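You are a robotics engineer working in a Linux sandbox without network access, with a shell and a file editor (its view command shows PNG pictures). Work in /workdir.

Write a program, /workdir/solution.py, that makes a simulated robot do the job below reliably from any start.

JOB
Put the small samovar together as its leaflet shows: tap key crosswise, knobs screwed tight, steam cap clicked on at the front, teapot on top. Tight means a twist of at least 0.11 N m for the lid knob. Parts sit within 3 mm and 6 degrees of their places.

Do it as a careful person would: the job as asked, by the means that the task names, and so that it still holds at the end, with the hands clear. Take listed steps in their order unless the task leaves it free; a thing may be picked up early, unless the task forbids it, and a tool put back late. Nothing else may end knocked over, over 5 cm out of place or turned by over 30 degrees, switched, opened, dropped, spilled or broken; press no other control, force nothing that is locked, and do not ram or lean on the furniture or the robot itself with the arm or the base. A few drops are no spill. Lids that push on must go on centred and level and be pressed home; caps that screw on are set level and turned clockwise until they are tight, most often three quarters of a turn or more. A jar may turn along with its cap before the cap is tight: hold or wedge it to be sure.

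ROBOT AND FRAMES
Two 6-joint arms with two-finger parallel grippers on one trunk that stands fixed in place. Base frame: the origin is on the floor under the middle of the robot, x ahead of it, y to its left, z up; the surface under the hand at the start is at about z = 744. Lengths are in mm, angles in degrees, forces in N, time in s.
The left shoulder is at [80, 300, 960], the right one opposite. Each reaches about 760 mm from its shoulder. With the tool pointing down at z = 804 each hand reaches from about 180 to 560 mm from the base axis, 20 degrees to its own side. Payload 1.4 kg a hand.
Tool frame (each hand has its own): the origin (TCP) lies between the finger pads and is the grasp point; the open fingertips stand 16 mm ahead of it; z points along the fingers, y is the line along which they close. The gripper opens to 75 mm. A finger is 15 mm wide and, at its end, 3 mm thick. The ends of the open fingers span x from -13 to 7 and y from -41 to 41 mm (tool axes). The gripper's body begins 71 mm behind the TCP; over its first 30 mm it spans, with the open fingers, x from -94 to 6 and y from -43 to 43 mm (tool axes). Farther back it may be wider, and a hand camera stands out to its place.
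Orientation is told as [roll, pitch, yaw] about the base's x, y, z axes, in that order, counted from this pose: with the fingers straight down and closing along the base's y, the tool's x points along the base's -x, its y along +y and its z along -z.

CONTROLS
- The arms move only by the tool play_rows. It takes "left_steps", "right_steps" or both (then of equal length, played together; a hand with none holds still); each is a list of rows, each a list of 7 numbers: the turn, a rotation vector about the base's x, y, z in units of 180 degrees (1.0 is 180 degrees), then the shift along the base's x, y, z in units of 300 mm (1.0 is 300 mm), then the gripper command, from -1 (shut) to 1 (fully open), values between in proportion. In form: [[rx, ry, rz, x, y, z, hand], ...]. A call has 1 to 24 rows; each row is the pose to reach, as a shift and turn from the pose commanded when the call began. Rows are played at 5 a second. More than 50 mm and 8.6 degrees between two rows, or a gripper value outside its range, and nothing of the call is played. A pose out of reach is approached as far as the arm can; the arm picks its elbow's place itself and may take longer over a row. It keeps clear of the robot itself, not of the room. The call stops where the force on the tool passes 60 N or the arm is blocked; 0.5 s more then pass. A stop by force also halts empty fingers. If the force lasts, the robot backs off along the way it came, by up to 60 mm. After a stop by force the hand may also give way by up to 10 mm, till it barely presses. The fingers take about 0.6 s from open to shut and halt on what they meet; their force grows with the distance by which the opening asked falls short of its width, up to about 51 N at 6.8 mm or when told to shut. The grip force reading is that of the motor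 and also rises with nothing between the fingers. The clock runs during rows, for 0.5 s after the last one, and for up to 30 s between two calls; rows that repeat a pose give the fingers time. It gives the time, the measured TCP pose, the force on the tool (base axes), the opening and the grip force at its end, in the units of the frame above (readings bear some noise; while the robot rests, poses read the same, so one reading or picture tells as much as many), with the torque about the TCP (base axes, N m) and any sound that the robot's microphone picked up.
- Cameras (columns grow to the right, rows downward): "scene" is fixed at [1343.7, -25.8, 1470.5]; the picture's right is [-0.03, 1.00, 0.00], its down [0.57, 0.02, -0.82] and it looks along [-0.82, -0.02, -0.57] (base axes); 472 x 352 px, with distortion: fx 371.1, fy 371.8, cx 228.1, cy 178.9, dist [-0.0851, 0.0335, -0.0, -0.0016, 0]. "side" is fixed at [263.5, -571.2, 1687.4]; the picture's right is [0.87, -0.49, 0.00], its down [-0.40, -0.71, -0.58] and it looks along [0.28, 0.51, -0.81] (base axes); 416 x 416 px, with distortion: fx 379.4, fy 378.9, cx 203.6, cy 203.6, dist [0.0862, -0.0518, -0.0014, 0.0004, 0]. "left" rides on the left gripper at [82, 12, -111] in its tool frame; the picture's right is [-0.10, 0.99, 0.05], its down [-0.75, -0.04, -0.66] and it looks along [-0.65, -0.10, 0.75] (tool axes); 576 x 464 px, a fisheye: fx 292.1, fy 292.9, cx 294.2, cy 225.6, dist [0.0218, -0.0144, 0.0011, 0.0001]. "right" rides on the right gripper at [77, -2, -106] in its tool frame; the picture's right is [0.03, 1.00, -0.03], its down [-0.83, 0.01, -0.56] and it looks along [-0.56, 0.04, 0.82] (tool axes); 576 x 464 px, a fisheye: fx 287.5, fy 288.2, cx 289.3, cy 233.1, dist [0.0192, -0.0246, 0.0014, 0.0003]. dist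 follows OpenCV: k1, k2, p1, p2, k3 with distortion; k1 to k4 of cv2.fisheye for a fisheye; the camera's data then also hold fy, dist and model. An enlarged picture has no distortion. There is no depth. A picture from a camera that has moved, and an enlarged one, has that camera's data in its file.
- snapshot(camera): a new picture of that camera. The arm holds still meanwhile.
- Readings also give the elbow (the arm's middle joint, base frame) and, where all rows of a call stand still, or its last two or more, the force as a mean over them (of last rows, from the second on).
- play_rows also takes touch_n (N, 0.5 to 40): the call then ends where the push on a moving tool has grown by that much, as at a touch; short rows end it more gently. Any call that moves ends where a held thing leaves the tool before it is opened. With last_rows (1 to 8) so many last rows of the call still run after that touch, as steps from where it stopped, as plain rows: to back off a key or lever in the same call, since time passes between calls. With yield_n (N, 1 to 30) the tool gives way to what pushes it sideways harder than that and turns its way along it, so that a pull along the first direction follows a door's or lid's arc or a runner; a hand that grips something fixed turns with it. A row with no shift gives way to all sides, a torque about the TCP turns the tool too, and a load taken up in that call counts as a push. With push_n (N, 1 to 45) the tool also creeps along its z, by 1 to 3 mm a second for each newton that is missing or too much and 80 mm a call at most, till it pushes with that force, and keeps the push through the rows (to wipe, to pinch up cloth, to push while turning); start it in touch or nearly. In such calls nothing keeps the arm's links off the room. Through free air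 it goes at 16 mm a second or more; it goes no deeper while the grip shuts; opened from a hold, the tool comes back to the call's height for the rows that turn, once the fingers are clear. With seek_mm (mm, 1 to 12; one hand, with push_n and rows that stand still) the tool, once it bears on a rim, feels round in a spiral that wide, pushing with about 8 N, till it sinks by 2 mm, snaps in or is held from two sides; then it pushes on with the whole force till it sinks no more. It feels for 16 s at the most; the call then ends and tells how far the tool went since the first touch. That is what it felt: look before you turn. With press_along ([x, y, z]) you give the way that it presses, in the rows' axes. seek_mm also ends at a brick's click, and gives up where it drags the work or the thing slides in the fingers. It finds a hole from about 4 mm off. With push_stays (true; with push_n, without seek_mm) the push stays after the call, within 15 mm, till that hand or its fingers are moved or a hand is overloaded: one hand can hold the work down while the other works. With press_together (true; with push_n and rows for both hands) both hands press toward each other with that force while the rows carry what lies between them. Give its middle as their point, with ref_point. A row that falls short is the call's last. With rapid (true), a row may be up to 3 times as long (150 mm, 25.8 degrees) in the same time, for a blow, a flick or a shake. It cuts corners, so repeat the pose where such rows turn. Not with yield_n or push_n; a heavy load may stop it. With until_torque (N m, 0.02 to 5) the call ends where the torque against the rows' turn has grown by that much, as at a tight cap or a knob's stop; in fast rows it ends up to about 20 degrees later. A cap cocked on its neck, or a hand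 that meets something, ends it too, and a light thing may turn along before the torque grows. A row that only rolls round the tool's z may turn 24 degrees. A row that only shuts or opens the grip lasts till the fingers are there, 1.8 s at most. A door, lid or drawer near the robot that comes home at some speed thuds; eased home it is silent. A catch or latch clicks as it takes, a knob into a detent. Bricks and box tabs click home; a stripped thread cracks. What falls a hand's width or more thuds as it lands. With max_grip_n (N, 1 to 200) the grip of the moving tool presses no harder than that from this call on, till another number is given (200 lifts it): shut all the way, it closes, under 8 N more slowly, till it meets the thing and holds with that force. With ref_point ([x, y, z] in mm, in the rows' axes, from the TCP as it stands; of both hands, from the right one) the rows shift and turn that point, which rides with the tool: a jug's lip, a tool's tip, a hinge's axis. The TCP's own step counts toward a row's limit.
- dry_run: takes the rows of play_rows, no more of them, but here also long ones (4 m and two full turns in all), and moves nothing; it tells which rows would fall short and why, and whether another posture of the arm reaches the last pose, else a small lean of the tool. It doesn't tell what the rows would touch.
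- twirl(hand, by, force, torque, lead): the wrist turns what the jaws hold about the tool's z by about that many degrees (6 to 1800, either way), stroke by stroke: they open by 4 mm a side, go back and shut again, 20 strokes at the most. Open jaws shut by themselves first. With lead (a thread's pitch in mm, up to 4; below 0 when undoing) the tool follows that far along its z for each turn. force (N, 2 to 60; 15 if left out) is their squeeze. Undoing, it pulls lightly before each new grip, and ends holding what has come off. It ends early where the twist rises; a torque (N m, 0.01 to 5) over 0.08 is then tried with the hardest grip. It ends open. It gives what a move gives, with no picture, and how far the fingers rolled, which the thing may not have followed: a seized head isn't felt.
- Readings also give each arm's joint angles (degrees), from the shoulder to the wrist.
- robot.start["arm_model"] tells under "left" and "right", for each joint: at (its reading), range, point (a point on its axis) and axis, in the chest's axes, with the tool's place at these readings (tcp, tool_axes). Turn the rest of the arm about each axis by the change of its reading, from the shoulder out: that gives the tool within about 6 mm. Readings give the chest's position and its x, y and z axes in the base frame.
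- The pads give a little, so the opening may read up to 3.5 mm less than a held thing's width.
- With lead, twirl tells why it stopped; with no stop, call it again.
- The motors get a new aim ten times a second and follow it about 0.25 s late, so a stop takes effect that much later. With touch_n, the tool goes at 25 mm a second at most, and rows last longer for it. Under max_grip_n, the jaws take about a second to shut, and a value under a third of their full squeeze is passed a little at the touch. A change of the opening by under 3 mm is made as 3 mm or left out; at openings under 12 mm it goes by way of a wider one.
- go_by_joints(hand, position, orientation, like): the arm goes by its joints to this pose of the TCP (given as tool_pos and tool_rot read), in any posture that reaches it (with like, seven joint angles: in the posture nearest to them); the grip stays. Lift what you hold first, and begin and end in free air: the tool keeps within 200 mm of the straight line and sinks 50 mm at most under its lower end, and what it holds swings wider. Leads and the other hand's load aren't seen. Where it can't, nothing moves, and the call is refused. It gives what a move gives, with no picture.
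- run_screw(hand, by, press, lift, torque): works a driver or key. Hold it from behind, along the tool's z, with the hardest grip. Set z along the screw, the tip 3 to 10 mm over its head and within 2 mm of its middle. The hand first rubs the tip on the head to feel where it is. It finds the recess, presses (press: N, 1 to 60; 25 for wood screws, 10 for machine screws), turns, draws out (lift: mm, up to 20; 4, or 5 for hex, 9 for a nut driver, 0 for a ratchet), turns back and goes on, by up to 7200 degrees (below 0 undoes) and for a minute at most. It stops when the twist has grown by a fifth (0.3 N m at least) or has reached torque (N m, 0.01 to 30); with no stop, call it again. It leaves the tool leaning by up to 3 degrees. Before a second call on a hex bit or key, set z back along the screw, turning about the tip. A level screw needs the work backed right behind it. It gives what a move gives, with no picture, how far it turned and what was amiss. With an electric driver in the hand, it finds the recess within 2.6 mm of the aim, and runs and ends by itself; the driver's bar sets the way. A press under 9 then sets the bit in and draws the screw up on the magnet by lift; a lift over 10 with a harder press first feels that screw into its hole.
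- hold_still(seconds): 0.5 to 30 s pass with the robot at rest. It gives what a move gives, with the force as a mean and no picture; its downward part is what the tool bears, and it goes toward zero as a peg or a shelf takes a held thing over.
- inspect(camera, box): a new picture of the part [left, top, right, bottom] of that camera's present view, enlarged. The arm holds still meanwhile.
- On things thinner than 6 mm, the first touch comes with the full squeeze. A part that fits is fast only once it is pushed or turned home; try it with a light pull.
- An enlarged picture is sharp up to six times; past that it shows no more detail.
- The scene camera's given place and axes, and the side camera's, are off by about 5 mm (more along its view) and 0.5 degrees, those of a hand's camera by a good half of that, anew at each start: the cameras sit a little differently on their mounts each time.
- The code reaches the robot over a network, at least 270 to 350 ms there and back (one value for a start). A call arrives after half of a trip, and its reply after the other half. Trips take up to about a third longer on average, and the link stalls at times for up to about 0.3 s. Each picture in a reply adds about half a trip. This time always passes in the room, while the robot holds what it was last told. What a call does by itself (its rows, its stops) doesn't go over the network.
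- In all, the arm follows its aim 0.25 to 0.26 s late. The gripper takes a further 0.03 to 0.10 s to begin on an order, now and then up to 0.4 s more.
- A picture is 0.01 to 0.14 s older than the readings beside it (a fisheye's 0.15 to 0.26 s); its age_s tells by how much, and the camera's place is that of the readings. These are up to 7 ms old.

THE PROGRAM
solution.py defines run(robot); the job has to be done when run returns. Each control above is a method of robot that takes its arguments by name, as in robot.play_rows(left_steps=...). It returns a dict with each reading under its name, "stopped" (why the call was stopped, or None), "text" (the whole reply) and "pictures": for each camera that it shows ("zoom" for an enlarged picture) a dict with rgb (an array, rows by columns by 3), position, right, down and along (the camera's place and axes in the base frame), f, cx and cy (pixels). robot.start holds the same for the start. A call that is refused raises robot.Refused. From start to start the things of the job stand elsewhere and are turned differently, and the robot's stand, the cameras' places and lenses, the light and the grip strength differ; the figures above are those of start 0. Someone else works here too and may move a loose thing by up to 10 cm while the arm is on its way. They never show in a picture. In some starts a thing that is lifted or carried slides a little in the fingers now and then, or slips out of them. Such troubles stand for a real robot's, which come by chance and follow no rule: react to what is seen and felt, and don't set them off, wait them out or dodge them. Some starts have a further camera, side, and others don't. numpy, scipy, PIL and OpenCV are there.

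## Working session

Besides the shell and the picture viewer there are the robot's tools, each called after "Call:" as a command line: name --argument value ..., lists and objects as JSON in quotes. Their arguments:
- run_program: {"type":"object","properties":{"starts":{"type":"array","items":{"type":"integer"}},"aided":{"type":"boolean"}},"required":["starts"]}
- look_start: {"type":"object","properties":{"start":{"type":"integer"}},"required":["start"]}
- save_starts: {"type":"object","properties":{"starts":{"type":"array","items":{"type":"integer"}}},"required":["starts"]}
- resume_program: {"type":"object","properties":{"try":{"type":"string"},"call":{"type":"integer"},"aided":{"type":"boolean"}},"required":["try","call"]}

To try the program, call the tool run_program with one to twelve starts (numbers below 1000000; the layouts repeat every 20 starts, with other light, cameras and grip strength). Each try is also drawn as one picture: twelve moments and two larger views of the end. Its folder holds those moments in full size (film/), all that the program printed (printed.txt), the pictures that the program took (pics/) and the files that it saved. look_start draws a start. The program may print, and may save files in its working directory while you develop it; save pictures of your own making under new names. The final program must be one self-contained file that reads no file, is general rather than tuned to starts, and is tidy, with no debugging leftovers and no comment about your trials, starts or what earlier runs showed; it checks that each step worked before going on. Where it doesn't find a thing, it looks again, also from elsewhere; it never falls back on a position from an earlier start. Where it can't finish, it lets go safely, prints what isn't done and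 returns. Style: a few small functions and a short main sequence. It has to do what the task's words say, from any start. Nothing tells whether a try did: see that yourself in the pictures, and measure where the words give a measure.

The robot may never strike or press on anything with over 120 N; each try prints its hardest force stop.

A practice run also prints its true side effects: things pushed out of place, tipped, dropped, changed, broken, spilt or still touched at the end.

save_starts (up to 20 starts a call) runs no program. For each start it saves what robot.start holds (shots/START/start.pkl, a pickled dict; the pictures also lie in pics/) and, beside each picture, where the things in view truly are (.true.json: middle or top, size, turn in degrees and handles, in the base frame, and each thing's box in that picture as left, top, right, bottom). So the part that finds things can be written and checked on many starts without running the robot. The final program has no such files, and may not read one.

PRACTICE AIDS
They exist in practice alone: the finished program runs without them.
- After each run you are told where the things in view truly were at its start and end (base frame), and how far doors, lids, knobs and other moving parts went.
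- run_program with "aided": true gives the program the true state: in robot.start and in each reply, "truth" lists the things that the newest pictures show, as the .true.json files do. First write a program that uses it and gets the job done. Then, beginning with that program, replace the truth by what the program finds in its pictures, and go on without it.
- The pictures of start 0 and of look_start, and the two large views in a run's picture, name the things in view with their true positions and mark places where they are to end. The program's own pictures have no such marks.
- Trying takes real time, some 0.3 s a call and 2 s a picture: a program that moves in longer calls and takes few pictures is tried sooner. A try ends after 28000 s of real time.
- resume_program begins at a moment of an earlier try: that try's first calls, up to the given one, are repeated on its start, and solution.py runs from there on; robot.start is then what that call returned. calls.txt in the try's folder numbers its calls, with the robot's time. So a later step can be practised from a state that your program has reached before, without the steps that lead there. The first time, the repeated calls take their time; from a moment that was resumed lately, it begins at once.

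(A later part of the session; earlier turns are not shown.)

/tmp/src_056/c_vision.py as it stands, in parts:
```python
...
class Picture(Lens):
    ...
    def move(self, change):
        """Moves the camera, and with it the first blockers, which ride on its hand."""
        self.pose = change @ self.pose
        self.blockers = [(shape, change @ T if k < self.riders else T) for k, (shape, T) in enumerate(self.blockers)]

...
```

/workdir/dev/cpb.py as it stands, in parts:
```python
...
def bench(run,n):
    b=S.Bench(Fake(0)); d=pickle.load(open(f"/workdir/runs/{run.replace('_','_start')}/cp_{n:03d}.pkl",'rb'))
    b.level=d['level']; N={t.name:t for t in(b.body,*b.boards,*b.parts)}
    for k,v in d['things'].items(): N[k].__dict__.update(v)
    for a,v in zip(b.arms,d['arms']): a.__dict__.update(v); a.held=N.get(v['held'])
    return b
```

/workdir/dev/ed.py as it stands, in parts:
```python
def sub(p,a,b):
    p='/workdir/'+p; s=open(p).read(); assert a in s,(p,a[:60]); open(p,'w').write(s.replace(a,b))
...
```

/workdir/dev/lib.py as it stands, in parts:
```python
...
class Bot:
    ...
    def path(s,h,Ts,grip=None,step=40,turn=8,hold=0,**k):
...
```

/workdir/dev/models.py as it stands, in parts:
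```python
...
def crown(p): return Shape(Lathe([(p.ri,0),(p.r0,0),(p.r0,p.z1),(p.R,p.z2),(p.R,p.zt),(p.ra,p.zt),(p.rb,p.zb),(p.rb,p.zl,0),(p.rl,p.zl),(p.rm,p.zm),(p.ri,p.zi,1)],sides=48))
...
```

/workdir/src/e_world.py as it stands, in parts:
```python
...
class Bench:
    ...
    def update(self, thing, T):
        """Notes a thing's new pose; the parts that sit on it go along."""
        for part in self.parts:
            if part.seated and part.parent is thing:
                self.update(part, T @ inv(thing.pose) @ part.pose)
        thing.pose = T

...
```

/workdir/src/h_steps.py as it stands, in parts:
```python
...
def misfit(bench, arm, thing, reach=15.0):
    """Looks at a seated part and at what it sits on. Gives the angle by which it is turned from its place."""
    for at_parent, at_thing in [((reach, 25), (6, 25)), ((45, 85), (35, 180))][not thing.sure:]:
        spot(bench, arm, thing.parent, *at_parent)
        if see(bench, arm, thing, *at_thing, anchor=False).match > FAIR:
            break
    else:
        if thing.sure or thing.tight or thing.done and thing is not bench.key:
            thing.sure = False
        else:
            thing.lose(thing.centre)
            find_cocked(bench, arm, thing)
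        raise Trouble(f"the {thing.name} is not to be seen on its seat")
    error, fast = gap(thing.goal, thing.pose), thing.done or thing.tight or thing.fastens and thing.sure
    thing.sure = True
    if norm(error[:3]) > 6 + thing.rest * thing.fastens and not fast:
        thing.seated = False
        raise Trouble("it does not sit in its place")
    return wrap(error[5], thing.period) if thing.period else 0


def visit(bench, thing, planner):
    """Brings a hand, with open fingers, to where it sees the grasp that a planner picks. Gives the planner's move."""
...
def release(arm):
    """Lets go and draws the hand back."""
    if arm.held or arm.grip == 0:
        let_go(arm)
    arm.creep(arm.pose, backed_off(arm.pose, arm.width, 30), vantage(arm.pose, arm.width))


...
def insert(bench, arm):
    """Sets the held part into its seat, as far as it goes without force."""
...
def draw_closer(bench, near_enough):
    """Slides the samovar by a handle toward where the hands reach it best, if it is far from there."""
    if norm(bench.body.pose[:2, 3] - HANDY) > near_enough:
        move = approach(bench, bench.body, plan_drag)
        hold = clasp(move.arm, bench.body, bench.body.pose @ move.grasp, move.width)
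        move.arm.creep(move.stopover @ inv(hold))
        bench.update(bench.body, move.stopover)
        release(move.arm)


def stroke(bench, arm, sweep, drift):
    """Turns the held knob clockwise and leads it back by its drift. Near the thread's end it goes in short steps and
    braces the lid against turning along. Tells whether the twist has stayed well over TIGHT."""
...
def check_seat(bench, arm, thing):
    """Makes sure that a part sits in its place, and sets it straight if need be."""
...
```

```bash
cd /workdir; cat src/d_arm.py src/f_plan.py | cut -c1-160 | head -330
```

```text
# ---------------------------------------------------------------- arms

DOWN = np.diag([-1.0, 1.0, -1.0])
LIMITS = np.array([[-148, -88, 24, -88, 2, -118], [173, 118, 175, 88, 178, 118]])
UPPER_ARM, FOREARM, WRIST, HAND_LENGTH, HAND_OFFSET = 264.0, 252.2, 74.0, 166.3, 44.0
STIFFNESS = np.radians([80, 80, 80, 10, 10, 10]) * 1000  # N mm per degree
QUIVER = np.array([0.35, 0.85, -0.85, -1.1, 0.5, 0.4])  # degrees that shake each joint free of its friction
WIDE_OPEN = 75.0
FINGERTIP = np.array([3.5, 0, 15.5])  # the corner that is lowest when the fingers lean forward


def aimed(bearing, lean, at=(0, 0, 0)):
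    """A tool pose with level jaws, whose fingers point down and lean forward by lean toward a bearing."""
    return pose(rot(bearing * UP) @ rot([0, -lean, 0]) @ DOWN, at)


def posture(base, T):
    """For tool poses T of the arm at base: the degrees left to the nearest joint limit, the places of the elbow and
    the wrist's two hinges, and the axes of the wrist's three joints."""
    x, z = T[..., :3, 0], T[..., :3, 2]
    hinge = T[..., :3, 3] - HAND_OFFSET * x - HAND_LENGTH * z - base
    out = unit(hinge * [1, 1, 0])
    across = np.cross(UP, out)
    pitch = np.arctan2(-z[..., 2], (z * out).sum(-1))
    ahead = out * np.cos(pitch)[..., None] - UP * np.sin(pitch)[..., None]
    wrist = hinge - WRIST * ahead
    r, h = (wrist * out).sum(-1) - 20, wrist[..., 2]
    bend = np.arccos(np.clip((r * r + h * h - UPPER_ARM ** 2 - FOREARM ** 2) / (2 * UPPER_ARM * FOREARM), -1, 1))
    lift = np.arctan2(h, r) + np.arctan2(FOREARM * np.sin(bend), UPPER_ARM + FOREARM * np.cos(bend))
    elbow = out * (20 + UPPER_ARM * np.cos(lift))[..., None] + UP * (UPPER_ARM * np.sin(lift))[..., None]
    pin = np.cross(across, ahead)
    roll = np.arctan2((np.cross(pin, x) * z).sum(-1), (pin * x).sum(-1))
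    swivel = np.arctan2(out[..., 1], out[..., 0]) * -np.sign(base[1])
    sway = np.arcsin(np.clip((z * across).sum(-1), -1, 1))
    joints = np.degrees(np.stack([swivel, -lift, bend, pitch + lift - bend, sway, roll], -1)) + [0, 90, 13.8, -13.8, 90, 0]
    room = np.minimum((joints - LIMITS[0]) * [1, 1, 0.5, 1, 1, 1], LIMITS[1] - joints).min(-1)
    return room, base + np.stack([elbow, wrist, hinge], -2), np.stack([across, pin, z], -1)


def joint_axes(base, T):
    """A point on each joint's axis, and the axes, from the shoulder out."""
    _, (elbow, wrist, hinge), axes = posture(base, T)
    across, pin, z = axes.T
    points = [base, base + 20 * np.cross(across, UP), elbow, wrist, hinge, hinge]
    return np.array(points), np.array([UP, across, across, across, pin, z])


def bent(base, T, angles):
    """A tool pose after the joints have turned on by some angles."""
    for point, axis, angle in reversed(list(zip(*joint_axes(base, T), angles))):
        T = about(point, angle * axis) @ T
    return T


def yielding(base, T, point, force):
    """By how many degrees the soft joints give way when the tool exerts a force at a point."""
    points, axes = joint_axes(base, T)
    return (np.cross(point - points, force) * axes).sum(1) / STIFFNESS


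def hardest_push(base, T, point, way):
    """The force (N) along a way beyond which the joints give way so far that the robot takes the arm for blocked."""
    angles = yielding(base, T, point, 40 * way)
    return 40 * min(28 / abs(angles).max(), 205 / norm(gap(T, bent(base, T, angles))[:3]), 1.5)


def glide(poses, base, length=8.0, angle=2.0):
    """Closely spaced poses through the given ones. The tool turns about the upright as the arm's joints allow."""
    path = [poses[0]]
    for A, B in zip(poses, poses[1:]):
        middle = heading(A[:3, 3] + B[:3, 3] - 2 * base)
        turn = wrap(heading(B[:, 1]) - 90 - middle) - wrap(heading(A[:, 1]) - 90 - middle)
        rest = rotvec(rot(-turn * UP) @ B[:3, :3] @ A[:3, :3].T)
        count = int(max(norm(B[:3, 3] - A[:3, 3]) / length, np.hypot(turn, norm(rest)) / angle)) + 1
        share = np.arange(1, count + 1)[:, None] / count
        stretch = np.tile(np.eye(4), (count, 1, 1))
        stretch[:, :3, :3] = rot(share * turn * UP) @ rot(share * rest) @ A[:3, :3]
        stretch[:, :3, 3] = A[:3, 3] + share * (B[:3, 3] - A[:3, 3])
        path += list(stretch)


class Arm:
    """One arm with its camera. Its pose is the motors' reading, put right by what its pictures have shown."""

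    def __init__(self, robot, hand, sounds):
        self.robot, self.hand, self.sounds = robot, hand, sounds
        self.side = 1 if hand == "left" else -1
        self.shoulder = np.array([60.0, 300.0 * self.side, 960.0])
        self.offset, self.slack, self.doubt = np.zeros(3), np.zeros(6), np.diag([0, 0.8, 0.8, 2.5, 2, 2.5]) ** 2
        self.held, self.hold, self.width, self.grip, self.knows_errors = None, None, 0.0, WIDE_OPEN, False
        self.claim = []  # the tool poses that are kept free for this arm while it holds the samovar
        self.take_in(robot.start)
        self.aim, self.sag, self.push = self.read, np.zeros(6), np.zeros(3)
        self.lens = Lens(robot.snapshot(camera=hand)["pictures"][hand])
        self.mount = self.told_mount = inv(self.read) @ self.lens.pose
        self.finger_match = 0.15
        self.find_fingers()

    def find_fingers(self):
        """Puts the camera's place on the hand right by where it sees the fingers."""
        picture = self.look(self.pose[:3, 3], 58)
        (shape, T), = picture.blockers
        picture.blockers = []
        fit = fit_near(picture, shape, [T], 10, [3, 3, 3, 0.2, 0.2, 0.2], grain=0.015)
        if fit.match > self.finger_match:
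            self.mount, self.finger_match = inv(fit.pose) @ T @ self.mount, fit.match

    def take_in(self, reply):
        turn = Rotation.from_euler("xyz", reply[f"{self.hand}_tool_rot"], degrees=True).as_matrix()
        self.read = pose(turn @ DOWN, reply[f"{self.hand}_tool_pos"])
        self.opening, self.reply = reply[f"{self.hand}_opening"], reply

    @property
    def base(self):
        return self.shoulder + self.offset

    @property
    def pose(self):
        return shift(*self.offset) @ bent(self.shoulder, self.read, self.slack)

    def aim_for(self, T, push):
        """The pose to command, so that the soft joints bring the tool to T, bear the held thing and push with a force."""
        point, force = apply(T, FINGERTIP), push
        if self.held:
            point, force = (T @ self.hold)[:3, 3], push + self.held.weight * UP
        return moved(shift(*-self.offset) @ bent(self.base, T, yielding(self.base, T, point, force) - self.slack), self.sag)

    @property
    def twist(self):
        """The torque (N m) against a clockwise turn about the upright."""
        return self.reply[f"{self.hand}_moment"][2]

    @property
    def load(self):
        """The force (N) with which the tool presses down."""
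        return self.reply[f"{self.hand}_force"][2]

    def learn_level(self, up, spread):
        """Learns the joints' errors from a direction that was seen and is known to be the upright."""
        axes, before = joint_axes(self.shoulder, self.read)[1].T[:2], self.pose
        self.doubt = self.doubt + np.diag([0, 0, 0, 0.02, 0.02, 0.02])
        error, weight = rotvec(swing(up, UP))[:2], np.linalg.inv(axes @ self.doubt @ axes.T + spread)
        if error @ weight @ error < 12:
            gain = self.doubt @ axes.T @ weight
            self.slack, self.doubt = self.slack + gain @ error, self.doubt - gain @ axes @ self.doubt
            self.offset = self.offset - gap(before, self.pose)[:3]

    def play(self, aims, **options):
        """Commands poses, one to a row."""
        steps = np.array([gap(self.aim, T) for T in aims])
        rows = np.c_[steps[:, 3:] / 180, steps[:, :3] / 300, np.full(len(aims), 2 * self.grip / WIDE_OPEN - 1)]
        self.take_in(self.robot.play_rows(**{f"{self.hand}_steps": rows.tolist()}, **options))
        stopped, short = self.reply["stopped"], re.search(r"out of reach\D*(\d+).*short by ([\d.]+)", self.reply["text"])
        if stopped:
            self.aim, self.push = self.read, np.zeros(3)
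        elif short:
            reached, missed = [self.aim, *aims][int(short[1]) - 1:][:2]
            step = gap(reached, missed)
            self.aim = moved(reached, step * max(1 - float(short[2]) / (norm(step[:3]) + 0.01), 0))
        else:
            self.aim = aims[-1]
        self.sounds += re.findall("snap|pop", " ".join(re.findall("heard:.*", self.reply["text"])))
        if self.held and (self.opening < 0.4 * self.width or "left the tool" in (stopped or "")):
            self.held.slip((self.pose @ self.hold)[:3, 3])
            self.held = None
            raise Trouble("it has slipped out of the fingers")
        if stopped:
            raise Trouble(f"the {self.hand} arm has stopped short: {stopped}")
        if "out of reach" in self.reply["text"]:
            raise OutOfReach(f"the {self.hand} arm does not reach its aim")

    def rows(self, path, pace, push=np.zeros(3)):
        """The aims that take up a push and lead along a path by up to pace mm a row, with a gentle start and end."""
        ramp, self.push = np.linspace(self.push, push, int(norm(push - self.push) / 2) + 1)[1:], push
        aims = [self.aim] + [self.aim_for(path[0], force) for force in ramp] + [self.aim_for(T, push) for T in path]
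        sizes = [gap(A, B) for A, B in zip(aims, aims[1:])]
        way = np.r_[0, np.cumsum([max(norm(s[:3]) / pace, norm(s[3:]) / min(pace, 7.5), 1e-6) for s in sizes])]
        speeds = np.ones(int(way[-1]) + 2)
        speeds[[0, -1]] = 0.5
        marks = np.interp(np.cumsum(speeds) / speeds.sum() * way[-1], way, np.arange(len(way)))
        return [moved(aims[k], sizes[k] * (m - k)) for m in marks for k in [min(int(m), len(sizes) - 1)]]

    def follow(self, path, pace):
        rows = self.rows(path, pace)
        for first in range(0, len(rows), 22):
            self.play(rows[first:first + 22])

    def rise(self, height):
        """Moves straight up by some height, or by as much of it as the joints allow."""
        path = glide([self.pose, raised(self.pose, height)], self.base, 4)
        room = posture(self.shoulder, np.array([self.aim_for(T, np.zeros(3)) for T in path]))[0]
        self.follow(path[room >= min(room[0], 0)], 9)

    def creep(self, *path, push=np.zeros(3), pace=5.0):
        """Moves slowly along a short path. A fading quiver of the joints brings the tool to rest in spite of their friction."""
        rows = self.rows(path, pace, push)
        rows += [rows[-1]] * 13
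        rows = [bent(self.shoulder, T, QUIVER * (-1) ** k * min(k / 15, 1)) for k, T in enumerate(rows[::-1])][::-1]
        for last in range((len(rows) - 1) % 24 + 1, len(rows) + 1, 24):
            self.play(rows[max(last - 24, 0):last])

    def ease(self):
        """Takes back any push."""
        self.follow([self.pose], 7)

    def find_aim(self):
        """After a stop the commanded pose is not known. In free air it is told by where the arm comes to rest."""
        self.creep(self.pose)
        self.aim = self.aim_for(self.pose, self.push)

    def settle(self, T, within=0.7):
        """Moves to a pose close by and learns by how much the soft joints fall short. Tells whether the way was free."""
        before = self.sag
        for _ in range(5):
            self.creep(T)
            error = gap(self.pose, T)
            if norm(error[:2]) < within and abs(error[2]) < 1.3 * within and norm(error[3:]) < within:
                break
            self.sag = self.sag + error * (0.9 if norm(error[:3]) > 2 else 0.6)
            if norm((self.sag - before)[:3]) > 14:
                self.sag = before
                self.ease()
                return False
        return True

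    def lower(self, T, beyond=0.0):
        """Lowers the tool to a pose, or up to some way beyond it, till it is held up. Gives the height that is left."""
        height = gap(T, self.pose)[2]
        while height > -beyond and gap(T, self.pose)[2] < height + 3:
            height = max(height - 4.5, -beyond)
            self.creep(raised(T, height))
        return gap(T, self.pose)[2]

    def rub(self, T, radius):
        """Pushes down lightly while the tool spirals out from a pose and back to it."""
        spiral = [shift(*(rot(a * UP) @ [radius * np.sin(np.radians(a / 4)), 0, 0])) @ T for a in range(0, 721, 30)]
        self.creep(*spiral, push=-2.5 * UP, pace=1.2)

    def press(self, T, push, **options):
        """Pushes with a force at a pose. Tells whether the arm could be aimed that far."""
        with contextlib.suppress(OutOfReach):
            self.play(self.rows([T], 4, push), **options)
            return True
        return False

    def set_grip(self, opening, **options):
        before, self.grip = self.grip, float(np.clip(opening, 0, WIDE_OPEN))
        if options or self.grip != before:
            self.play([self.aim], **options)

    def look(self, point, radius):
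        """An enlarged picture of a ball, which knows where the camera and the fingers are."""
        picture = enlarge(self.robot, self.hand, self.lens, apply(inv(self.pose @ self.mount), point), radius)
        self.read = picture.pose @ inv(self.told_mount)
        picture.pose = self.pose @ self.mount
        picture.blockers = [(fingers(round(self.opening)), self.pose)]
        return picture


# ---------------------------------------------------------------- planning

LEANS = np.r_[-130:-70:10, -70:80:5, 80:131:10]
PLAY = 14.0
ASTRIDE = 12.0  # the opening at which the fingers ride on the steam cap's cone
HANDY = np.array([430.0, 0.0])  # where both hands reach the samovar well
FREE_THREAD = 1050  # degrees by which a knob runs down its stud before it may come tight
TRUNK = Shape(box((-130, 165), (-420, 420), (875, 920)), box((-130, 150), (-120, 120), (600, 880)),
              rod((0, 0, 900), (0, 0, 1500), 45), *[rod((60, y, 900), (60, y, 1020), 55) for y in (-300, 300)])


@lru_cache(None)
def hand_balls(opening):
    """Rows of (x, y, z, radius) that cover the hand, with a margin that grows away from the fingertips."""
    balls = [(-44, 0, z, 35) for z in (-100, -133, -166)] + [(x, 5, -122, 12) for x in (0, 25, 50, 70)] + [(88, 5, -116, 21)]
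    balls += [(x, y * max(27, opening / 2 + 5), -69, 19) for x in (-78, -44, -10) for y in (-1, -0.33, 0.33, 1)]
    for z, back, thick, count in [(14, -7, 3, 3), (8, -12, 4, 3), (0, -19, 5, 4), (-13, -30, 7, 4), (-28, -47, 12, 4),
                                  (-46, -80, 19, 5)]:
        balls += [(x, side * (opening + thick) / 2, z, thick / 2)
                  for x in np.linspace(back + thick / 2, 5.5 - thick / 2, count) for side in (-1, 1)]
    balls = np.array(balls, float)
    balls[:, 3] += 0.03 * norm(balls[:, :3], axis=1)
    return balls


def distance_of(points, radii, obstacles):
    """For each row of balls: how far the nearest one is from the obstacles, up to 30 mm."""
    result = np.full(points.shape[:2], 30.0)
    for shape, T in obstacles:
        near = np.nonzero(norm(points - apply(T, shape.centre), axis=2) < shape.radius + 30 + radii)
        if len(near[0]):
            distance = shape.distance(apply(inv(T), points[near]), 75) - radii[near[1]]
            result[near] = np.minimum(result[near], distance)
    return result.min(1)


def arm_balls(arm, poses, opening, load=None):
    """For each tool pose the middles of the balls that cover an arm and its load, and the balls' radii."""
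    balls = hand_balls(round(opening))
    if load:
        balls = np.vstack([balls, np.c_[apply(arm.hold, load.shape.balls[:, :3]), load.shape.balls[:, 3]]])
    hand = balls[:, :3] @ poses[:, :3, :3].transpose(0, 2, 1) + poses[:, None, :3, 3]
    _, places, axes = posture(arm.base, poses)
    links = [[0.75, 0.25, 0], [0.5, 0.5, 0], [0.25, 0.75, 0], [0, 1, 0], [0, 0.5, 0.5]] @ places
    motor = places[:, 2:] - [[35], [66]] * axes[:, None, :, 1]
    return np.concatenate([hand, links, motor], 1), np.r_[balls[:, 3], np.full(6, 42.0), 45]


def room_taken(arm, poses):
    """An arm at some tool poses, as an obstacle for the other arm."""
    points, radii = arm_balls(arm, np.array(poses), arm.opening)
    return Balls(points, radii + 10), np.eye(4)


def clearance(bench, arm, poses, opening, obstacles, load=None):
    """For each tool pose: how far an arm and its load keep from the obstacles and the robot, and how far from the table."""
    holding = [room_taken(other, other.claim) for other in bench.arms if other.claim and other is not arm]
    points, radii = arm_balls(arm, poses, opening, load)
    return np.c_[distance_of(points, radii, [*obstacles, *holding, (TRUNK, shift(*arm.offset))]),
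                 (points[..., 2] - radii).min(1) - bench.level]


def route(bench, arm, goal):
    """A clear path from the tool to a goal, through poses drawn at random where the straight way is barred."""
    other, rng = bench.other(arm), bench.rng
    obstacles = bench.obstacles() + [room_taken(other, [other.pose])]
    if arm.held is bench.key and not bench.lid.seated:
        obstacles.append((Shape(rod((0, 0, 100), (0, 0, 500), 50)), bench.body.pose))
```

```bash
cd /workdir; sed -n 70,306p src/f_plan.py; cat dev/rig.py dev/r1.py dev/r2.py; cat dev/ed.py
```

```text
        obstacles.append((Shape(rod((0, 0, 100), (0, 0, 500), 50)), bench.body.pose))

    def apart(poses, T):
        cosine = ((poses[..., :3, :3] * T[:3, :3]).sum((-1, -2)) - 1) / 2
        return np.hypot(norm(poses[..., :3, 3] - T[:3, 3], axis=-1), 120 * np.arccos(np.clip(cosine, -1, 1)))

    def margins(poses):
        return np.c_[clearance(bench, arm, poses, arm.opening, obstacles, arm.held), posture(arm.base, poses)[0]]

    def free(poses, care):
        near_ends = [m - 1.5 + care * apart(poses, T)[:, None] * [0.12, 0.25, 0.02] for m, T in zip(at_ends, ends)]
        return (margins(poses) >= np.minimum(np.minimum(*near_ends), care * np.array([18, 75, 4]))).all(1)

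    def drawn():
        T, spread = straight[int(np.clip(rng.uniform(-0.3, 1.3), 0, 0.999) * len(straight))], rng.uniform(15, 110)
        at = T[:3, 3] + spread * (rng.normal(size=3) + 0.7 * UP)
        if rng.random() < 0.3:
            return aimed(heading(at - arm.base) + rng.normal(0, 25), rng.uniform(10, 70), at)
        return pose(T[:3, :3] @ rot([0, rng.normal(0, 0.2 * spread), 0]), at)

    ends = np.array([arm.pose, goal])
    at_ends, straight = margins(ends), glide(ends, arm.base)
    if free(straight, 1).all():
        return straight
    for count, care in ((150, 1), (500, 1), (500, 0.4)):
        nodes = np.array([drawn() for _ in range(count)])
        nodes = np.concatenate([ends, nodes[free(nodes, care)]])
        to_go, queue, reached = apart(nodes, goal), [(0.0, 0.0, 0, [])], set()
        for _ in range(5 * count):
            while queue and queue[0][2] in reached:
                heapq.heappop(queue)
            if not queue:
                break
            _, length, k, before = heapq.heappop(queue)
            if before and not free(glide(nodes[[before[-1], k]], arm.base, 12, 5), care).all():
                continue
            if k == 1:
                return glide(nodes[before + [k]], arm.base)
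            reached.add(k)
            for i, step in enumerate(apart(nodes, nodes[k])):
                heapq.heappush(queue, (length + step + 1.3 * to_go[i], length + step, i, before + [k]))
    raise Trouble("no clear way for the arm")


@lru_cache(None)
def grasps(thing):
    """A table of the kinds of grasp, and for each kind the tool's poses in the thing's frame."""
    kinds, poses, count = [], [], max(len(grip.turns) for grip in thing.grips)
    for grip, depth, lean in itertools.product(thing.grips, thing.pad_depths, LEANS):
        cost = grip.cost + min(((lean - 25) / 40) ** 2, 4) + (depth - thing.pad_depths[0]) / 3
        kinds.append((grip.width, lean, cost, grip.seat_cost + (max(lean - thing.viewing_lean, 0) / 10) ** 2, grip.when_upright))
        poses.append([aimed(turn, lean, grip.point) @ shift(1.5, 0, -depth) for turn in np.resize(grip.turns, count)])
    middle = thing.shape.core.centre  # lying, it may also be taken by its two ends
    for side, extra in itertools.product((-90, 90), range(0, 360 // count, 15)):
        kinds.append((2 * middle[2], 90, 4, 0, False))
        poses.append([spin(turn + extra) @ pose(rot([side, 0, 0]) @ DOWN, middle) @ shift(1.5, 0, -10)
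                      for turn in range(0, 360, 360 // count)])
    if thing.shape is CAP:  # the fingers' back edges may also be laid level across its top
        for extra, (lean, x, z) in itertools.product((0, 5), [(-50, 17, -3.8), (-50, 24, 4.7), (-46, 31.5, 14)]):
            kinds.append((ASTRIDE, lean, 100, 0, True))
            poses.append([aimed(turn + extra, lean, 17 * UP) @ shift(x, 0, z) for turn in range(0, 360, 360 // count)])
    return np.rec.fromrecords(kinds, names="width, lean, cost, seat_cost, when_upright"), np.array(poses)


def backed_off(T, width, distance):
    """Tool poses drawn back from a grasp: sideways where the thing leaves the fingers no play, else up and back."""
    way = UP - T[..., :3, 2] if width + PLAY / 2 < WIDE_OPEN else 0.5 * UP + unit(T[..., :3, 0] * [1, 1, 0])
    T = T.copy()
    T[..., :3, 3] += distance * unit(way)
    return T


def vantage(T, width):
    """The tool poses from which a hand looks at a thing before and after a grasp."""
    return raised(backed_off(T, width, 55), 15)


def awkwardness(bench, arm, thing, T, tools, width, rise):
    """How awkward it is to come to a thing at pose T, or to raise it from there, with each of some tool poses."""
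    stops = np.stack([tools, backed_off(tools, width, 22), vantage(tools, width), raised(tools, rise)], 1)
    room = posture(arm.base, stops)[0].min(1)
    floor = min(apply(T, thing.shape.corners)[:, 2].min(), bench.level + BOARD_TOP) - bench.level
    opening, cost = min(width + PLAY, WIDE_OPEN), np.full(len(tools), np.inf)
    usable = np.flatnonzero((room > 3) & (abs(tools[:, 2, 1]) < 0.6))
    usable = usable[clearance(bench, arm, tools[usable], opening, [])[:, 1] > floor - 1]
    if len(usable):
        others = bench.obstacles([thing])
        near = clearance(bench, arm, tools[usable], opening, others + [(thing.shape, T)]) - [0, floor - 2]
        usable, near = usable[near.min(1) > -10], near.min(1)[near.min(1) > -10]
        far = clearance(bench, arm, stops[usable, 1:].reshape(-1, 4, 4), opening, others)[:, 0].reshape(-1, 3)
        clear = np.minimum(near, (far - [1, 6, 1]).min(1))
        sideways = wrap(heading(tools[usable, :3, 1].T) - 90 - heading(T[:3, 3] - arm.base))
        cost[usable] = (np.maximum(20 - room[usable], 0) / 11) ** 2 + (np.maximum(5 - clear, 0) / 3) ** 2 + (sideways / 90) ** 2
        spot, eyes = apply(T, (thing.depth + 3) * UP), (tools[usable] @ arm.mount)[:, None, :3, 3]
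        sight = spot + np.linspace(0.2, 0.8, 9)[:, None] * (eyes - spot)
        cost[usable] += np.clip((8 - distance_of(sight, np.zeros(9), others)) / 4, 0, 4) + 18 * (near < -4)
    return cost


def grasp_costs(bench, thing, T, rise):
    """The awkwardness of each grasp of a thing at pose T, by arm, kind and turn."""
    kinds, poses = grasps(thing)
    costs = np.full((2, *poses.shape[:2]), np.inf)
    widths = set(kinds.width[kinds.when_upright | (T[2, 2] < 0.98)])
    for (k, arm), width in itertools.product([(k, arm) for k, arm in enumerate(bench.arms) if not arm.claim], widths):
        tools = T @ poses[kinds.width == width]
        cost = awkwardness(bench, arm, thing, T, tools.reshape(-1, 4, 4), width, rise)
        costs[k, kinds.width == width] = cost.reshape(tools.shape[:2])
    return costs


class Move:
    """One carrying of a thing: the arm, its grasp and the grasp's width, and the stopover it leads to, if any."""

    def __init__(self, bench, thing, taking, leaving, stopover=None):
        kinds, poses = grasps(thing)
        costs = taking + (leaving if thing.period == 360 else leaving.min(2, keepdims=True)) + kinds.cost[:, None]
        costs = costs + thing.failures * np.random.default_rng(thing.failures).uniform(0, 2, (2, len(kinds), 1))
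        arm, kind, turn = np.unravel_index(costs.argmin(), costs.shape)
        self.cost, self.arm, self.grasp, self.width = costs.min(), bench.arms[arm], poses[kind, turn], kinds.width[kind]
        self.lean, self.stopover = kinds.lean[kind], stopover


def stopovers(bench, thing):
    """Poses in which a thing may be set down for a new grasp."""
    standing, balls = thing.pose[2, 2] > 0.98, thing.shape.balls
    middle = apply(thing.pose, thing.shape.core.centre)
    places = bench.free_places(thing)
    if standing and thing.period == 360:
        places = [np.r_[middle[:2], bench.floor(middle)], *places[:min(thing.failures, 3)]]
    poses = [thing.resting(0, turn, place) for place in places for turn in range(0, thing.period or 1, 30)]
    if not standing:
        poses += [thing.resting(tilt, turn, place) for tilt in thing.tilts[1:2] for place in places[:3] for turn in range(0, 360, 30)]
    others = bench.obstacles([thing], with_boards=False)
    return [T for T in poses if distance_of(apply(T, balls[:, :3])[None], balls[:, 3], others)[0] > 3]


def plan(bench, thing):
    """The next move of a part: to its seat, or to the first of up to two stopovers if no one grasp suits both ends."""
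    def cheapest(costs, stops):
        moves = [Move(bench, thing, costs, there + onward + 3, T) for T, there, onward in stops]
        return min([Move(bench, thing, costs, at_seat)] + moves, key=lambda move: move.cost)

    taking = grasp_costs(bench, thing, thing.pose, 30)
    at_seat = np.min([grasp_costs(bench, thing, thing.goal @ spin(skew), thing.depth + 25) + cost
                      for skew, cost in thing.skews.items()], 0) + grasps(thing)[0].seat_cost[:, None]
    best = cheapest(taking, [])
    if best.cost > 7:
        stops = [(T, grasp_costs(bench, thing, T, 30), np.inf) for T in stopovers(bench, thing)]
        for _ in range(2):
            stops = [(T, there, cheapest(there, [s for s in stops if s[2] < 40]).cost) for T, there, _ in stops]
        best = cheapest(taking, stops)
    return best


def placing(bench, arm, goal, rise, skews):
    """The cost and the pose, of all that look like a goal or are skewed from it, in which the held thing is best set down."""
    goals = np.array([[goal @ spin(skew + turn) for turn in range(0, 360, arm.held.period or 5)] for skew in skews])
    costs = [awkwardness(bench, arm, arm.held, alike[0], alike @ inv(arm.hold), arm.width, rise) + cost
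             for cost, alike in zip(skews.values(), goals)]
    return np.min(costs), goals.reshape(-1, 4, 4)[np.argmin(costs)]


def seating(bench, arm):
    return placing(bench, arm, arm.held.goal, arm.held.depth + 25, arm.held.skews)


def plan_turn(bench, thing, turn=0):
    """The grasp by which a seated part is best turned a little."""
    costs = np.maximum(*(grasp_costs(bench, thing, thing.pose @ spin(angle), 0) for angle in (0, turn)))
    return Move(bench, thing, costs, np.zeros_like(costs))


def plan_sweep(bench, key):
    """The grasp that would take the key by its faces if it stood crosswise, opened wide enough for it as it stands."""
    kinds, (thin, wide) = grasps(key)[0], (grip.width for grip in key.grips[:2])
    costs = grasp_costs(bench, key, key.goal, 0) + 99 * ((kinds.width > thin) | (kinds.lean < 25))[:, None]
    move = Move(bench, key, costs, np.zeros_like(costs))
    move.grasp, move.width = spin(gap(key.pose, key.goal)[5]) @ move.grasp, wide
    return move


def steadying(bench, thing, force):
    """A push on a part that points into the samovar's foot, so that it keeps the samovar from sliding and tipping."""
    return force * unit(0.3 * (bench.body.pose[:3, 3] - thing.centre) - 130 * UP)


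def plan_strokes(bench, knob):
    """The grasp from which a knob is best turned clockwise, with the angle of a stroke. The last strokes are short."""
    last, moves = knob.turned >= FREE_THREAD, []
    costs = grasp_costs(bench, knob, knob.pose, 0)
    for sweep in (40, 60, 90, 120, 150):
        ahead = [np.roll(costs, k, 2) for k in range(sweep // 10 + 1 + last)]
        along = 0.7 * costs + np.mean(ahead, 0) + 0.3 * np.max(ahead, 0) + (100 if last else 360) / sweep
        moves.append(Move(bench, knob, along, np.zeros_like(costs)))
        moves[-1].sweep = sweep
    return min(moves, key=lambda move: move.cost)


def plan_press(bench, cap):
    """The grasp in which the cap is best pressed hard: the joints give way little, and the aim keeps off the other arm.

    If a press has not done it, the cap may have slid through the fingers. Every other time they are laid across its top.
    """
    (kinds, poses), costs, way = grasps(cap), grasp_costs(bench, cap, cap.pose, 0), steadying(bench, cap, 1)
    holding = [room_taken(arm, arm.claim[:1]) for arm in bench.arms if arm.claim]
    for k, kind, turn in np.argwhere(costs < 65):
        arm, tool = bench.arms[k], cap.pose @ poses[kind, turn]
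        angles = yielding(arm.base, tool, cap.centre, 40 * way)
        aims = np.array([bent(arm.base, tool, share * angles - arm.slack) for share in (0.5, 0.75, 1)])
        room, overlap = posture(arm.base, aims[-1])[0], -distance_of(*arm_balls(arm, aims, ASTRIDE), holding).min()
        lack = max(46 - hardest_push(arm.base, tool, cap.centre, way), 0)
        costs[k, kind, turn] += (norm(angles) / 10) ** 2 + max(8 - room, 0) + lack / 3 + max(overlap - 12, 0) / 3
    if cap.presses % 2:
        costs += np.where(kinds.width == ASTRIDE, -112, 15)[:, None]
    return Move(bench, cap, costs, np.zeros_like(costs))


def plan_hold(bench, body, part, planner):
    """The grasp of a handle of the samovar that leaves the other hand the best moves at a part and at the lid."""
    (kinds, poses), costs = grasps(body), grasp_costs(bench, body, body.pose, 0)
    groups = 4 * np.arange(2)[:, None, None] + 2 * (poses[..., 0, 3] > 0) + (kinds.lean[:, None] > 70)
    moves = [Move(bench, body, costs, np.where(groups == k, 0, np.inf)) for k in range(8)]
    for move in moves:
        move.arm.claim = [body.pose @ move.grasp, vantage(body.pose @ move.grasp, move.width)]
        move.cost += planner(bench, part).cost + min(plan_turn(bench, bench.lid).cost, 60) / 4 if move.cost < 20 else np.inf
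        move.arm.claim = []
    return min(moves, key=lambda move: move.cost)


def plan_drag(bench, body):
    """The move that slides the samovar a short way over free table, toward where both hands reach it."""
    goals = np.array([shift(*(rot(turn * UP) @ [40, 0, 0])) @ body.pose for turn in range(0, 360, 15)])
    room = distance_of(np.array([apply(T, BODY.balls[:, :3]) for T in goals]), BODY.balls[:, 3],
                       bench.obstacles([body, *bench.stack(body)]))
    goal = goals[(norm(goals[:, :2, 3] - HANDY, axis=1) - 5 * np.minimum(room, 15)).argmin()]
    return Move(bench, body, grasp_costs(bench, body, body.pose, 0), grasp_costs(bench, body, goal, 0), goal)


# ================================================================ development rig
import os, pickle, time, traceback, sys
sys.path.insert(0,'/workdir/dev')
class M:
    def draw(pic,items,crop=None,size=480):
        k=size/max(pic.rgb.shape[:2]); im=cv2.resize(pic.rgb,None,fx=k,fy=k,interpolation=cv2.INTER_AREA if k<1 else cv2.INTER_CUBIC)
        for shape,T in items:
            P,W=outline(pic,shape,T,350)
            if not len(P): continue
            off,tr,_=pull(pic,T,P,W,1.0)
            for q,t in zip(pic.project(apply(T,P)),tr):
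                cv2.circle(im,tuple(int(x) for x in np.round(((q+.5)*k-.5)*16)),14,(0,255,0) if t>.3 else (255,0,255),-1,cv2.LINE_AA,4)
        return im
from proxy import Proxy
np.set_printoptions(precision=1, suppress=True, linewidth=200)
cv2.setNumThreads(1)
TN={'samovar':'small samovar','lid board':'samovar lid board','lid':'small samovar lid','crown':'samovar crown','teapot':'spotted teapot','teapot lid':'spotted teapot lid','lid knob 1':'lid knob','lid knob 2':'lid knob'}
class Rig: pass
RIG=Rig(); RIG.last=None; RIG.depth=0
def log(*a):
    with open('trace.txt','a') as f: print('%3d'%RIG.robot.n,'  '*RIG.depth,*a,file=f)
def fmt(v): return '['+' '.join('%.1f'%x for x in v)+']'
def true_of(thing,T):
    L=[t for t in (RIG.robot.truth or []) if t['name']==TN.get(thing.name,thing.name)]
    c=apply(T,thing.shape.centre)
    return min(L,key=lambda t:norm(t['centre']-c)) if L else None
def err(thing,T):
    t=true_of(thing,T)
    if t is None: return ''
    return 'err%s yaw%.0f tilt%.0f/%.0f'%(fmt(apply(T,thing.shape.centre)-t['centre']),wrap(heading(T[:,0])-t['yaw'],thing.period) if thing.period else 0,angle_between(T[:3,2],UP),t['tilt'])
def wrapped(name,after):
    f=globals()[name]
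    def g(*a,**k):
        RIG.depth+=1
        try: r=f(*a,**k)
        finally: RIG.depth-=1
        after(r,*a,**k); return r
    globals()[name]=g
def save_fit(tag,name,fit):
    if RIG.last is None: return
    pics,shape,T=RIG.last; os.makedirs('fits',exist_ok=True)
    im=np.hstack([cv2.resize(M.draw(p,[(shape,T)],size=480),(480,480)) for p in pics]).copy()
    cv2.putText(im,'%d %s %s %.2f'%(RIG.robot.n,tag,name,fit.match),(4,16),0,.55,(255,255,0),2)
    cv2.imwrite('fits/%03d_%s_%s.jpg'%(RIG.robot.n,tag,name.replace(' ','')),im[...,::-1])
def _refine(r,pics,shape,*a,**k): RIG.last=([copy.copy(p) for p in pics],shape,r.pose)
wrapped('refine',_refine)
def _see(r,bench,arm,thing,*a,**k):
    log('see',arm.hand[0],thing.name,'%.2f/%d'%(r.match,r.points),'off',fmt(arm.offset),'slack',fmt(arm.slack[2:]),err(thing,thing.pose)); save_fit('see',thing.name,r)
    RIG.robot.note(dict(call='see',n=RIG.robot.n,thing=thing.name,hand=arm.hand,match=r.match,rel=inv(RIG.last[0][0].pose)@RIG.last[2],tool=arm.pose,read=arm.read,mount=arm.mount,pose=thing.pose))
wrapped('see',_see)
def _held(r,bench,arm,*a,**k):
    t=arm.held; T=arm.pose@arm.hold; h=arm.hold
    log('held',t.name,'%.2f/%d'%(r.match,r.points),'hold',fmt(apply(h,t.shape.centre)),'axis',fmt(100*h[:3,2]),'to goal',fmt(np.r_[apply(inv(t.goal),T[:3,3]),rotvec(swing(UP,T[:3,2]))[:2],wrap(heading(T[:,0])-heading(t.goal[:,0]),t.period) if t.period else 0])); save_fit('held',t.name,r)
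    RIG.robot.note(dict(call='held',n=RIG.robot.n,thing=t.name,hand=arm.hand,match=r.match,rel=inv(RIG.last[0][0].pose)@RIG.last[2],tool=arm.pose,read=arm.read,mount=arm.mount,pose=T))
wrapped('see_held',_held)
wrapped('find',lambda r,b,t,*a,**k:log('find',t.name,'%.2f'%r.match,err(t,r.pose)))
wrapped('find_samovar',lambda r,b,*a:log('samovar',err(b.body,b.body.pose),'level %.1f'%b.level))
wrapped('find_board',lambda r,b,t,s:log(t.name,err(t,t.pose)))
wrapped('plan',lambda m,b,t:log('plan',t.name,m.arm.hand,'lean',m.lean,'w',m.width,'cost %.1f'%m.cost,'stopover'*(m.stopover is not None)))
_play=Arm.play
def play(s,aims,**o):
    steps=[gap(s.aim,T) for T in aims]
    try: r=_play(s,aims,**o)
    except Trouble as e: log('TROUBLE',e,s.reply['stopped']); raise
    R=s.reply; h=s.hand
    extra=[l for l in R['text'].split('\n') if l and not l.startswith(('time_s','left','right','chest'))]
    if RIG.quiet and not extra: return r
    log('play',h[0],len(steps),fmt(steps[-1]),o or '','g%.0f'%s.grip,'-> open %.1f'%s.opening,'F',fmt(R[h+'_force']),'Mz %.2f'%R[h+'_moment'][2],*extra); return r
Arm.play=play
RIG.quiet=0
def quiet(name):
    f=getattr(Arm,name)
    def g(s,T,*a,**k):
        RIG.quiet+=1; n=RIG.robot.n
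        try: r=f(s,T,*a,**k)
        finally: RIG.quiet-=1
        log(name,s.hand[0],'x%d'%(RIG.robot.n-n),'left',fmt(gap(s.pose,T)),'sag',fmt(s.sag[:3]),'' if r is True else r if r is False else '%.1f'%r); return r
    setattr(Arm,name,g)
quiet('settle'); quiet('lower')
_creep=Arm.creep
def creep(s,*path,push=None,**k):
    if push is None: return _creep(s,*path,**k)
    RIG.quiet+=push is not None
    try: _creep(s,*path,push=push,**k)
    finally: RIG.quiet-=push is not None
    if push is not None: log('push',fmt(gap(path[-1],s.pose)[[0,1,2,5]]),'F',fmt(s.reply[s.hand+'_force']),'Mz',s.reply[s.hand+'_moment'][2],truths(TN.get(s.held.name,s.held.name) if s.held else 'steam cap','small samovar lid','small samovar',near=s.pose[:3,3]))
Arm.creep=creep
ARM_KEYS='claim sag aim width offset slack doubt mount told_mount hold grip knows_errors finger_match'.split()
def state(b):
    return dict(n=RIG.robot.n,level=b.level,sounds=list(b.sounds),things={t.name:{k:getattr(t,k) for k in('pose','seated','sure','done','turned','last_near','tight','astray','tilts','presses')} for t in(b.body,b.stand,*b.boards,*b.parts)},
           arms=[{**{k:getattr(a,k) for k in ARM_KEYS},'read':a.read,'opening':a.opening,'held':a.held and a.held.name} for a in b.arms])
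def restore(b,d):
    b.level=d['level']; b.sounds[:]=d.get('sounds',[]); N={t.name:t for t in(b.body,b.stand,*b.boards,*b.parts)}
    for n,v in d['things'].items(): N[n].__dict__.update(v)
    for a,v in zip(b.arms,d['arms']): a.__dict__.update(v); a.held=N.get(v['held'])
    return N
def checkpoint(b,tag,**extra):
    pickle.dump(dict(state(b),start=RIG.start,extra=extra),open('cp_%03d.pkl'%RIG.robot.n,'wb')); log('=== checkpoint',tag)
def cased(name):
    f=globals()[name]
    def g(b,arm,*a,**k):
        s=state(b); r=f(b,arm,*a,**k)
        RIG.robot.note(dict(call='case',fn=name,hand=arm.hand,args=[x.name if isinstance(x,Thing) else x for x in a],kw=k,before=s,after=state(b),match=r.match)); return r
    globals()[name]=g
cased('see'); cased('see_held')
def begin(robot,resume=None):
    RIG.robot=robot=Proxy(robot); RIG.start={'pictures':robot.start['pictures']} if not resume else None
    if not resume: return Bench(robot),None
    d=pickle.load(open(resume,'rb')); RIG.start=d['start']; robot.n=d['n']
    now=robot.hold_still(seconds=0.5); robot.start={**now,**d['start']}
    Arm.find_fingers=lambda s:None
    b=Bench(robot); restore(b,d)
    return b,d['extra']
def truths(*names,near=np.zeros(3)):
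    L=[min(c,key=lambda t:norm(t['centre']-near)) for n in names for c in [[t for t in RIG.robot.truth or [] if t['name']==n]] if c]
    return ' | '.join('%d %d %d y%d t%d'%(*t['centre'],t['yaw'],t['tilt']) for t in L)

def _mis(r,b,arm,t,*a,**k):
    log('MISFIT',t.name,fmt([*gap(t.goal,t.pose)[:3],r]),'true',truths(TN.get(t.name,t.name),near=t.centre),'/',truths(TN.get(t.parent.name,t.parent.name)),'/',truths('small samovar'))
wrapped('misfit',_mis)
RIG.inplan=0; _ph=plan_hold
def plan_hold(*a,**k):
    RIG.inplan=1
    try: return _ph(*a,**k)
    finally: RIG.inplan=0
for _n in('plan_hold','plan_drag','plan_turn','plan_press','plan_strokes','plan_sweep'): wrapped(_n,lambda m,b,t,_n=_n,**k:RIG.inplan and _n!='plan_hold' or log(_n,t.name,m.arm.hand,'lean',m.lean,'w',m.width,'cost %.1f'%m.cost,getattr(m,'sweep','')))
wrapped('find_nearby',lambda r,b,a,t,*x:(log('nearby',t.name,r,r and err(t,t.pose)),save_fit('near',t.name,Fit(None,r))))
wrapped('straighten',lambda r,b,t,a:log('STRAIGHTENED',t.name,'%.1f'%a))
wrapped('screw_tight',lambda r,b,t:log('TIGHT',t.name,t.turned))
wrapped('steady',lambda r,b,t,p:checkpoint(b,t.name+' steadied'))
wrapped('wind',lambda r,b,t,e:checkpoint(b,t.name+' wound'))
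wrapped('withdraw',lambda r,b,a:log('withdrawn',a.hand))
wrapped('survey',lambda r,b,*a:checkpoint(b,'survey'))
wrapped('seat',lambda r,b,t:checkpoint(b,t.name+' seated'))
wrapped('find_cocked',lambda r,b,a,t:(log('cocked',t.name,t.pose is not None and err(t,t.pose)),save_fit('cocked',t.name,Fit(None,0))))
wrapped('install',lambda r,b,t:(setattr(t,'done',True),checkpoint(b,t.name+' done'),log('time',RIG.robot.st['time_s'],'real %d'%(time.time()-RIG.t0),'cpu %d'%time.process_time())))
RIG.t0=time.time()
_print=print
def print(*a,**k):
    _print(*a,**k)
    if not k: log('PRINT',*a)
_install=install
def install(b,t):
    if t.failures>RIG.patience or RIG.names and t.name not in RIG.names: t.failures=99; raise Trouble('enough')
    _install(b,t)
RIG.patience=9
def trial(robot,names=None,resume=None,first=None):
    b,_=begin(robot,resume)
    try:
        if not resume:
            take_stock(b)
        RIG.names=names
        if first: first(b)
        assemble(b)
    except (Trouble,robot.Refused) as e: print('Giving up',e)
    except Exception: log(traceback.format_exc()); raise
    finish(b)
def run(robot):
    trial(robot)
def run(robot):
    t=robot.start['time_s']; P='/workdir/runs/057_start%d/cp_%03d.pkl'
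    cases={(142,808):(None,None),(141,189):(['lid'],lambda b:(b.lid.lose(b.lid.centre),survey(b))),(124,494):(['steam cap'],None),(125,629):(['steam cap'],keep_hold)}
    def when(s,n): return float(open('/workdir/runs/057_start%d/calls.txt'%s).read().split('\n')[n-1].split()[1])
    k=min(cases,key=lambda k:abs(when(*k)-t))
    trial(robot,cases[k][0],P%k,cases[k][1])
def keep_hold(b):
    global steady,plan_press
    s,p,d=steady,plan_press,distance_of
    steady=lambda b,*a:None if any(x.claim for x in b.arms) else s(b,*a)
    def pp(b,c):
        global distance_of
        if not c.presses: distance_of=lambda P,r,o:np.full(3,30.) if len(P)==3 and len(o)==1 else d(P,r,o)
        try: return p(b,c)
        finally: distance_of=d
    plan_press=pp
def sub(p,a,b):
    p='/workdir/'+p; s=open(p).read(); assert a in s,(p,a[:60]); open(p,'w').write(s.replace(a,b))
def between(p,a,b,new):
    p='/workdir/'+p; s=open(p).read(); i=s.index(a); j=s.index(b,i+1) if b else len(s); open(p,'w').write(s[:i]+new+s[j:])
```

```bash
cd /workdir; python - <<'E'
import sys; sys.path.insert(0,'dev')
from ed import *
sub('src/h_steps.py','''    for at_parent, at_thing in [((reach, 25), (6, 25)), ((45, 85), (35, 180))][not thing.sure:]:
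''','''    widest = 85 if thing is bench.lid and thing.done else 180
    for at_parent, at_thing in [((reach, 25), (6, 25)), ((45, 85), (35, widest))][not thing.sure:]:
''')
sub('src/h_steps.py','''        bench.update(bench.body, move.stopover)
        release(move.arm)
''','''        bench.update(bench.body, move.stopover)
        release(move.arm)
        if bench.lid.done and not bench.crown.seated:  # the lid turns at a jolt
            bench.lid.sure = False
            check_seat(bench, visit(bench, bench.lid, plan_turn).arm, bench.lid)
''')
sub('src/f_plan.py','''    for (k, arm), width in itertools.product([(k, arm) for k, arm in enumerate(bench.arms) if not arm.claim], widths):
''','''    free_arms = [(k, arm) for k, arm in enumerate(bench.arms) if not arm.claim and not arm.held]
    for (k, arm), width in itertools.product(free_arms, widths):
''')
E
tools/build.sh dev/rig.py dev/r2.py; nproc; ls runs | tail -8; df -h /workdir | tail -1
```

```text
2
057_start140
057_start141
057_start142
057_start143
058_start141
059_start124
060_start125
061_start142
/dev/vda        252G   18G   64G  22% /
```

Call:
resume_program --try "057_start124" --call 494 --aided true

```text
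start 124: the program ran to its end; ended at 1615 s after 114 calls; force stops 0; side effects: none; picture: runs/062_start124/film.png
truly, at the start (base frame, mm): small samovar middle [412.0, -231.0, 832.0], turned -101.0 degrees; tap key middle [315.0, 17.0, 772.0], turned -110.0 degrees; small samovar lid middle [461.0, 8.0, 758.0], turned -74.0 degrees; samovar crown middle [395.0, -425.0, 761.0], turned -163.0 degrees; spotted teapot middle [237.0, -468.0, 772.0], turned -39.0 degrees; spotted teapot lid middle [337.0, -542.0, 757.0], turned -96.0 degrees; lid knob middle [341.0, 126.0, 753.0], turned -49.0 degrees; lid knob middle [308.0, 65.0, 753.0], turned 78.0 degrees; steam cap middle [193.0, -379.0, 751.0], turned -151.0 degrees; teapot board middle [272.0, -463.0, 739.0], turned -108.0 degrees; samovar lid board middle [412.0, 47.0, 748.0], turned -106.0 degrees
truly, at the end (base frame, mm): small samovar middle [410.0, -232.0, 832.0], turned -99.0 degrees; tap key middle [342.0, -220.0, 828.0], turned -106.0 degrees; small samovar lid middle [441.0, -237.0, 894.0], turned -99.0 degrees; samovar crown middle [395.0, -425.0, 761.0], turned -163.0 degrees; spotted teapot middle [237.0, -468.0, 772.0], turned -39.0 degrees; spotted teapot lid middle [337.0, -542.0, 757.0], turned -96.0 degrees; lid knob middle [433.0, -289.0, 910.0], turned -6.0 degrees; lid knob middle [449.0, -184.0, 910.0], turned 119.0 degrees; steam cap middle [394.0, -230.0, 902.0], turned -21.0 degrees; orange t-shirt middle [275.0, -757.0, 765.0], its own corners (two of the hem, then the upper outer ends) [[259.0, -835.0, 734.0], [269.0, -763.0, 734.0], [383.0, -735.0, 734.0], [186.0, -790.0, 734.0]], the middle of its top edge [318.0, -682.0, 738.0], 21% lying open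; teapot board middle [272.0, -463.0, 739.0], turned -108.0 degrees
steam cap: no hand gets at it where it seems to be
crown: enough
Giving up enough
Not done: crown, teapot, teapot lid
```

Call:
resume_program --try "057_start142" --call 808 --aided true

```text
start 142: the program ran to its end; ended at 2361 s after 107 calls; force stops 0; side effects: none; picture: runs/063_start142/film.png
truly, at the start (base frame, mm): small samovar middle [538.0, -183.0, 837.0], turned -94.0 degrees; tap key middle [432.0, 33.0, 776.0], turned -173.0 degrees; small samovar lid middle [601.0, 60.0, 762.0], turned 92.0 degrees; samovar crown middle [558.0, -480.0, 765.0], turned 6.0 degrees; spotted teapot middle [431.0, -441.0, 776.0], turned -127.0 degrees; spotted teapot lid middle [508.0, -549.0, 761.0], turned -64.0 degrees; lid knob middle [431.0, 145.0, 764.0], turned -124.0 degrees; lid knob middle [403.0, 108.0, 764.0], turned 156.0 degrees; steam cap middle [433.0, -336.0, 756.0], turned -106.0 degrees; teapot board middle [473.0, -452.0, 743.0], turned -129.0 degrees; samovar lid board middle [524.0, 75.0, 752.0], turned -99.0 degrees
truly, at the end (base frame, mm): small samovar middle [564.0, -199.0, 837.0], turned -69.0 degrees; tap key middle [499.0, -224.0, 832.0], turned 111.0 degrees; small samovar lid middle [594.0, -186.0, 899.0], turned -69.0 degrees; samovar crown middle [593.0, -187.0, 934.0], turned 14.0 degrees; spotted teapot middle [593.0, -186.0, 975.0], turned -69.0 degrees; spotted teapot lid middle [593.0, -186.0, 1013.0], turned -23.0 degrees; lid knob middle [575.0, -137.0, 914.0], turned -133.0 degrees; lid knob middle [613.0, -235.0, 914.0], turned 141.0 degrees; steam cap middle [549.0, -203.0, 906.0], turned -93.0 degrees; orange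 t-shirt middle [470.0, -739.0, 769.0], its own corners (two of the hem, then the upper outer ends) [[464.0, -818.0, 739.0], [465.0, -746.0, 739.0], [574.0, -703.0, 739.0], [387.0, -783.0, 739.0]], the middle of its top edge [504.0, -659.0, 742.0], 21% lying open; teapot board middle [473.0, -452.0, 743.0], turned -129.0 degrees
teapot lid: the tap key is not to be seen on its seat
teapot lid: the tap key is not to be seen on its seat
The samovar is put together.
```

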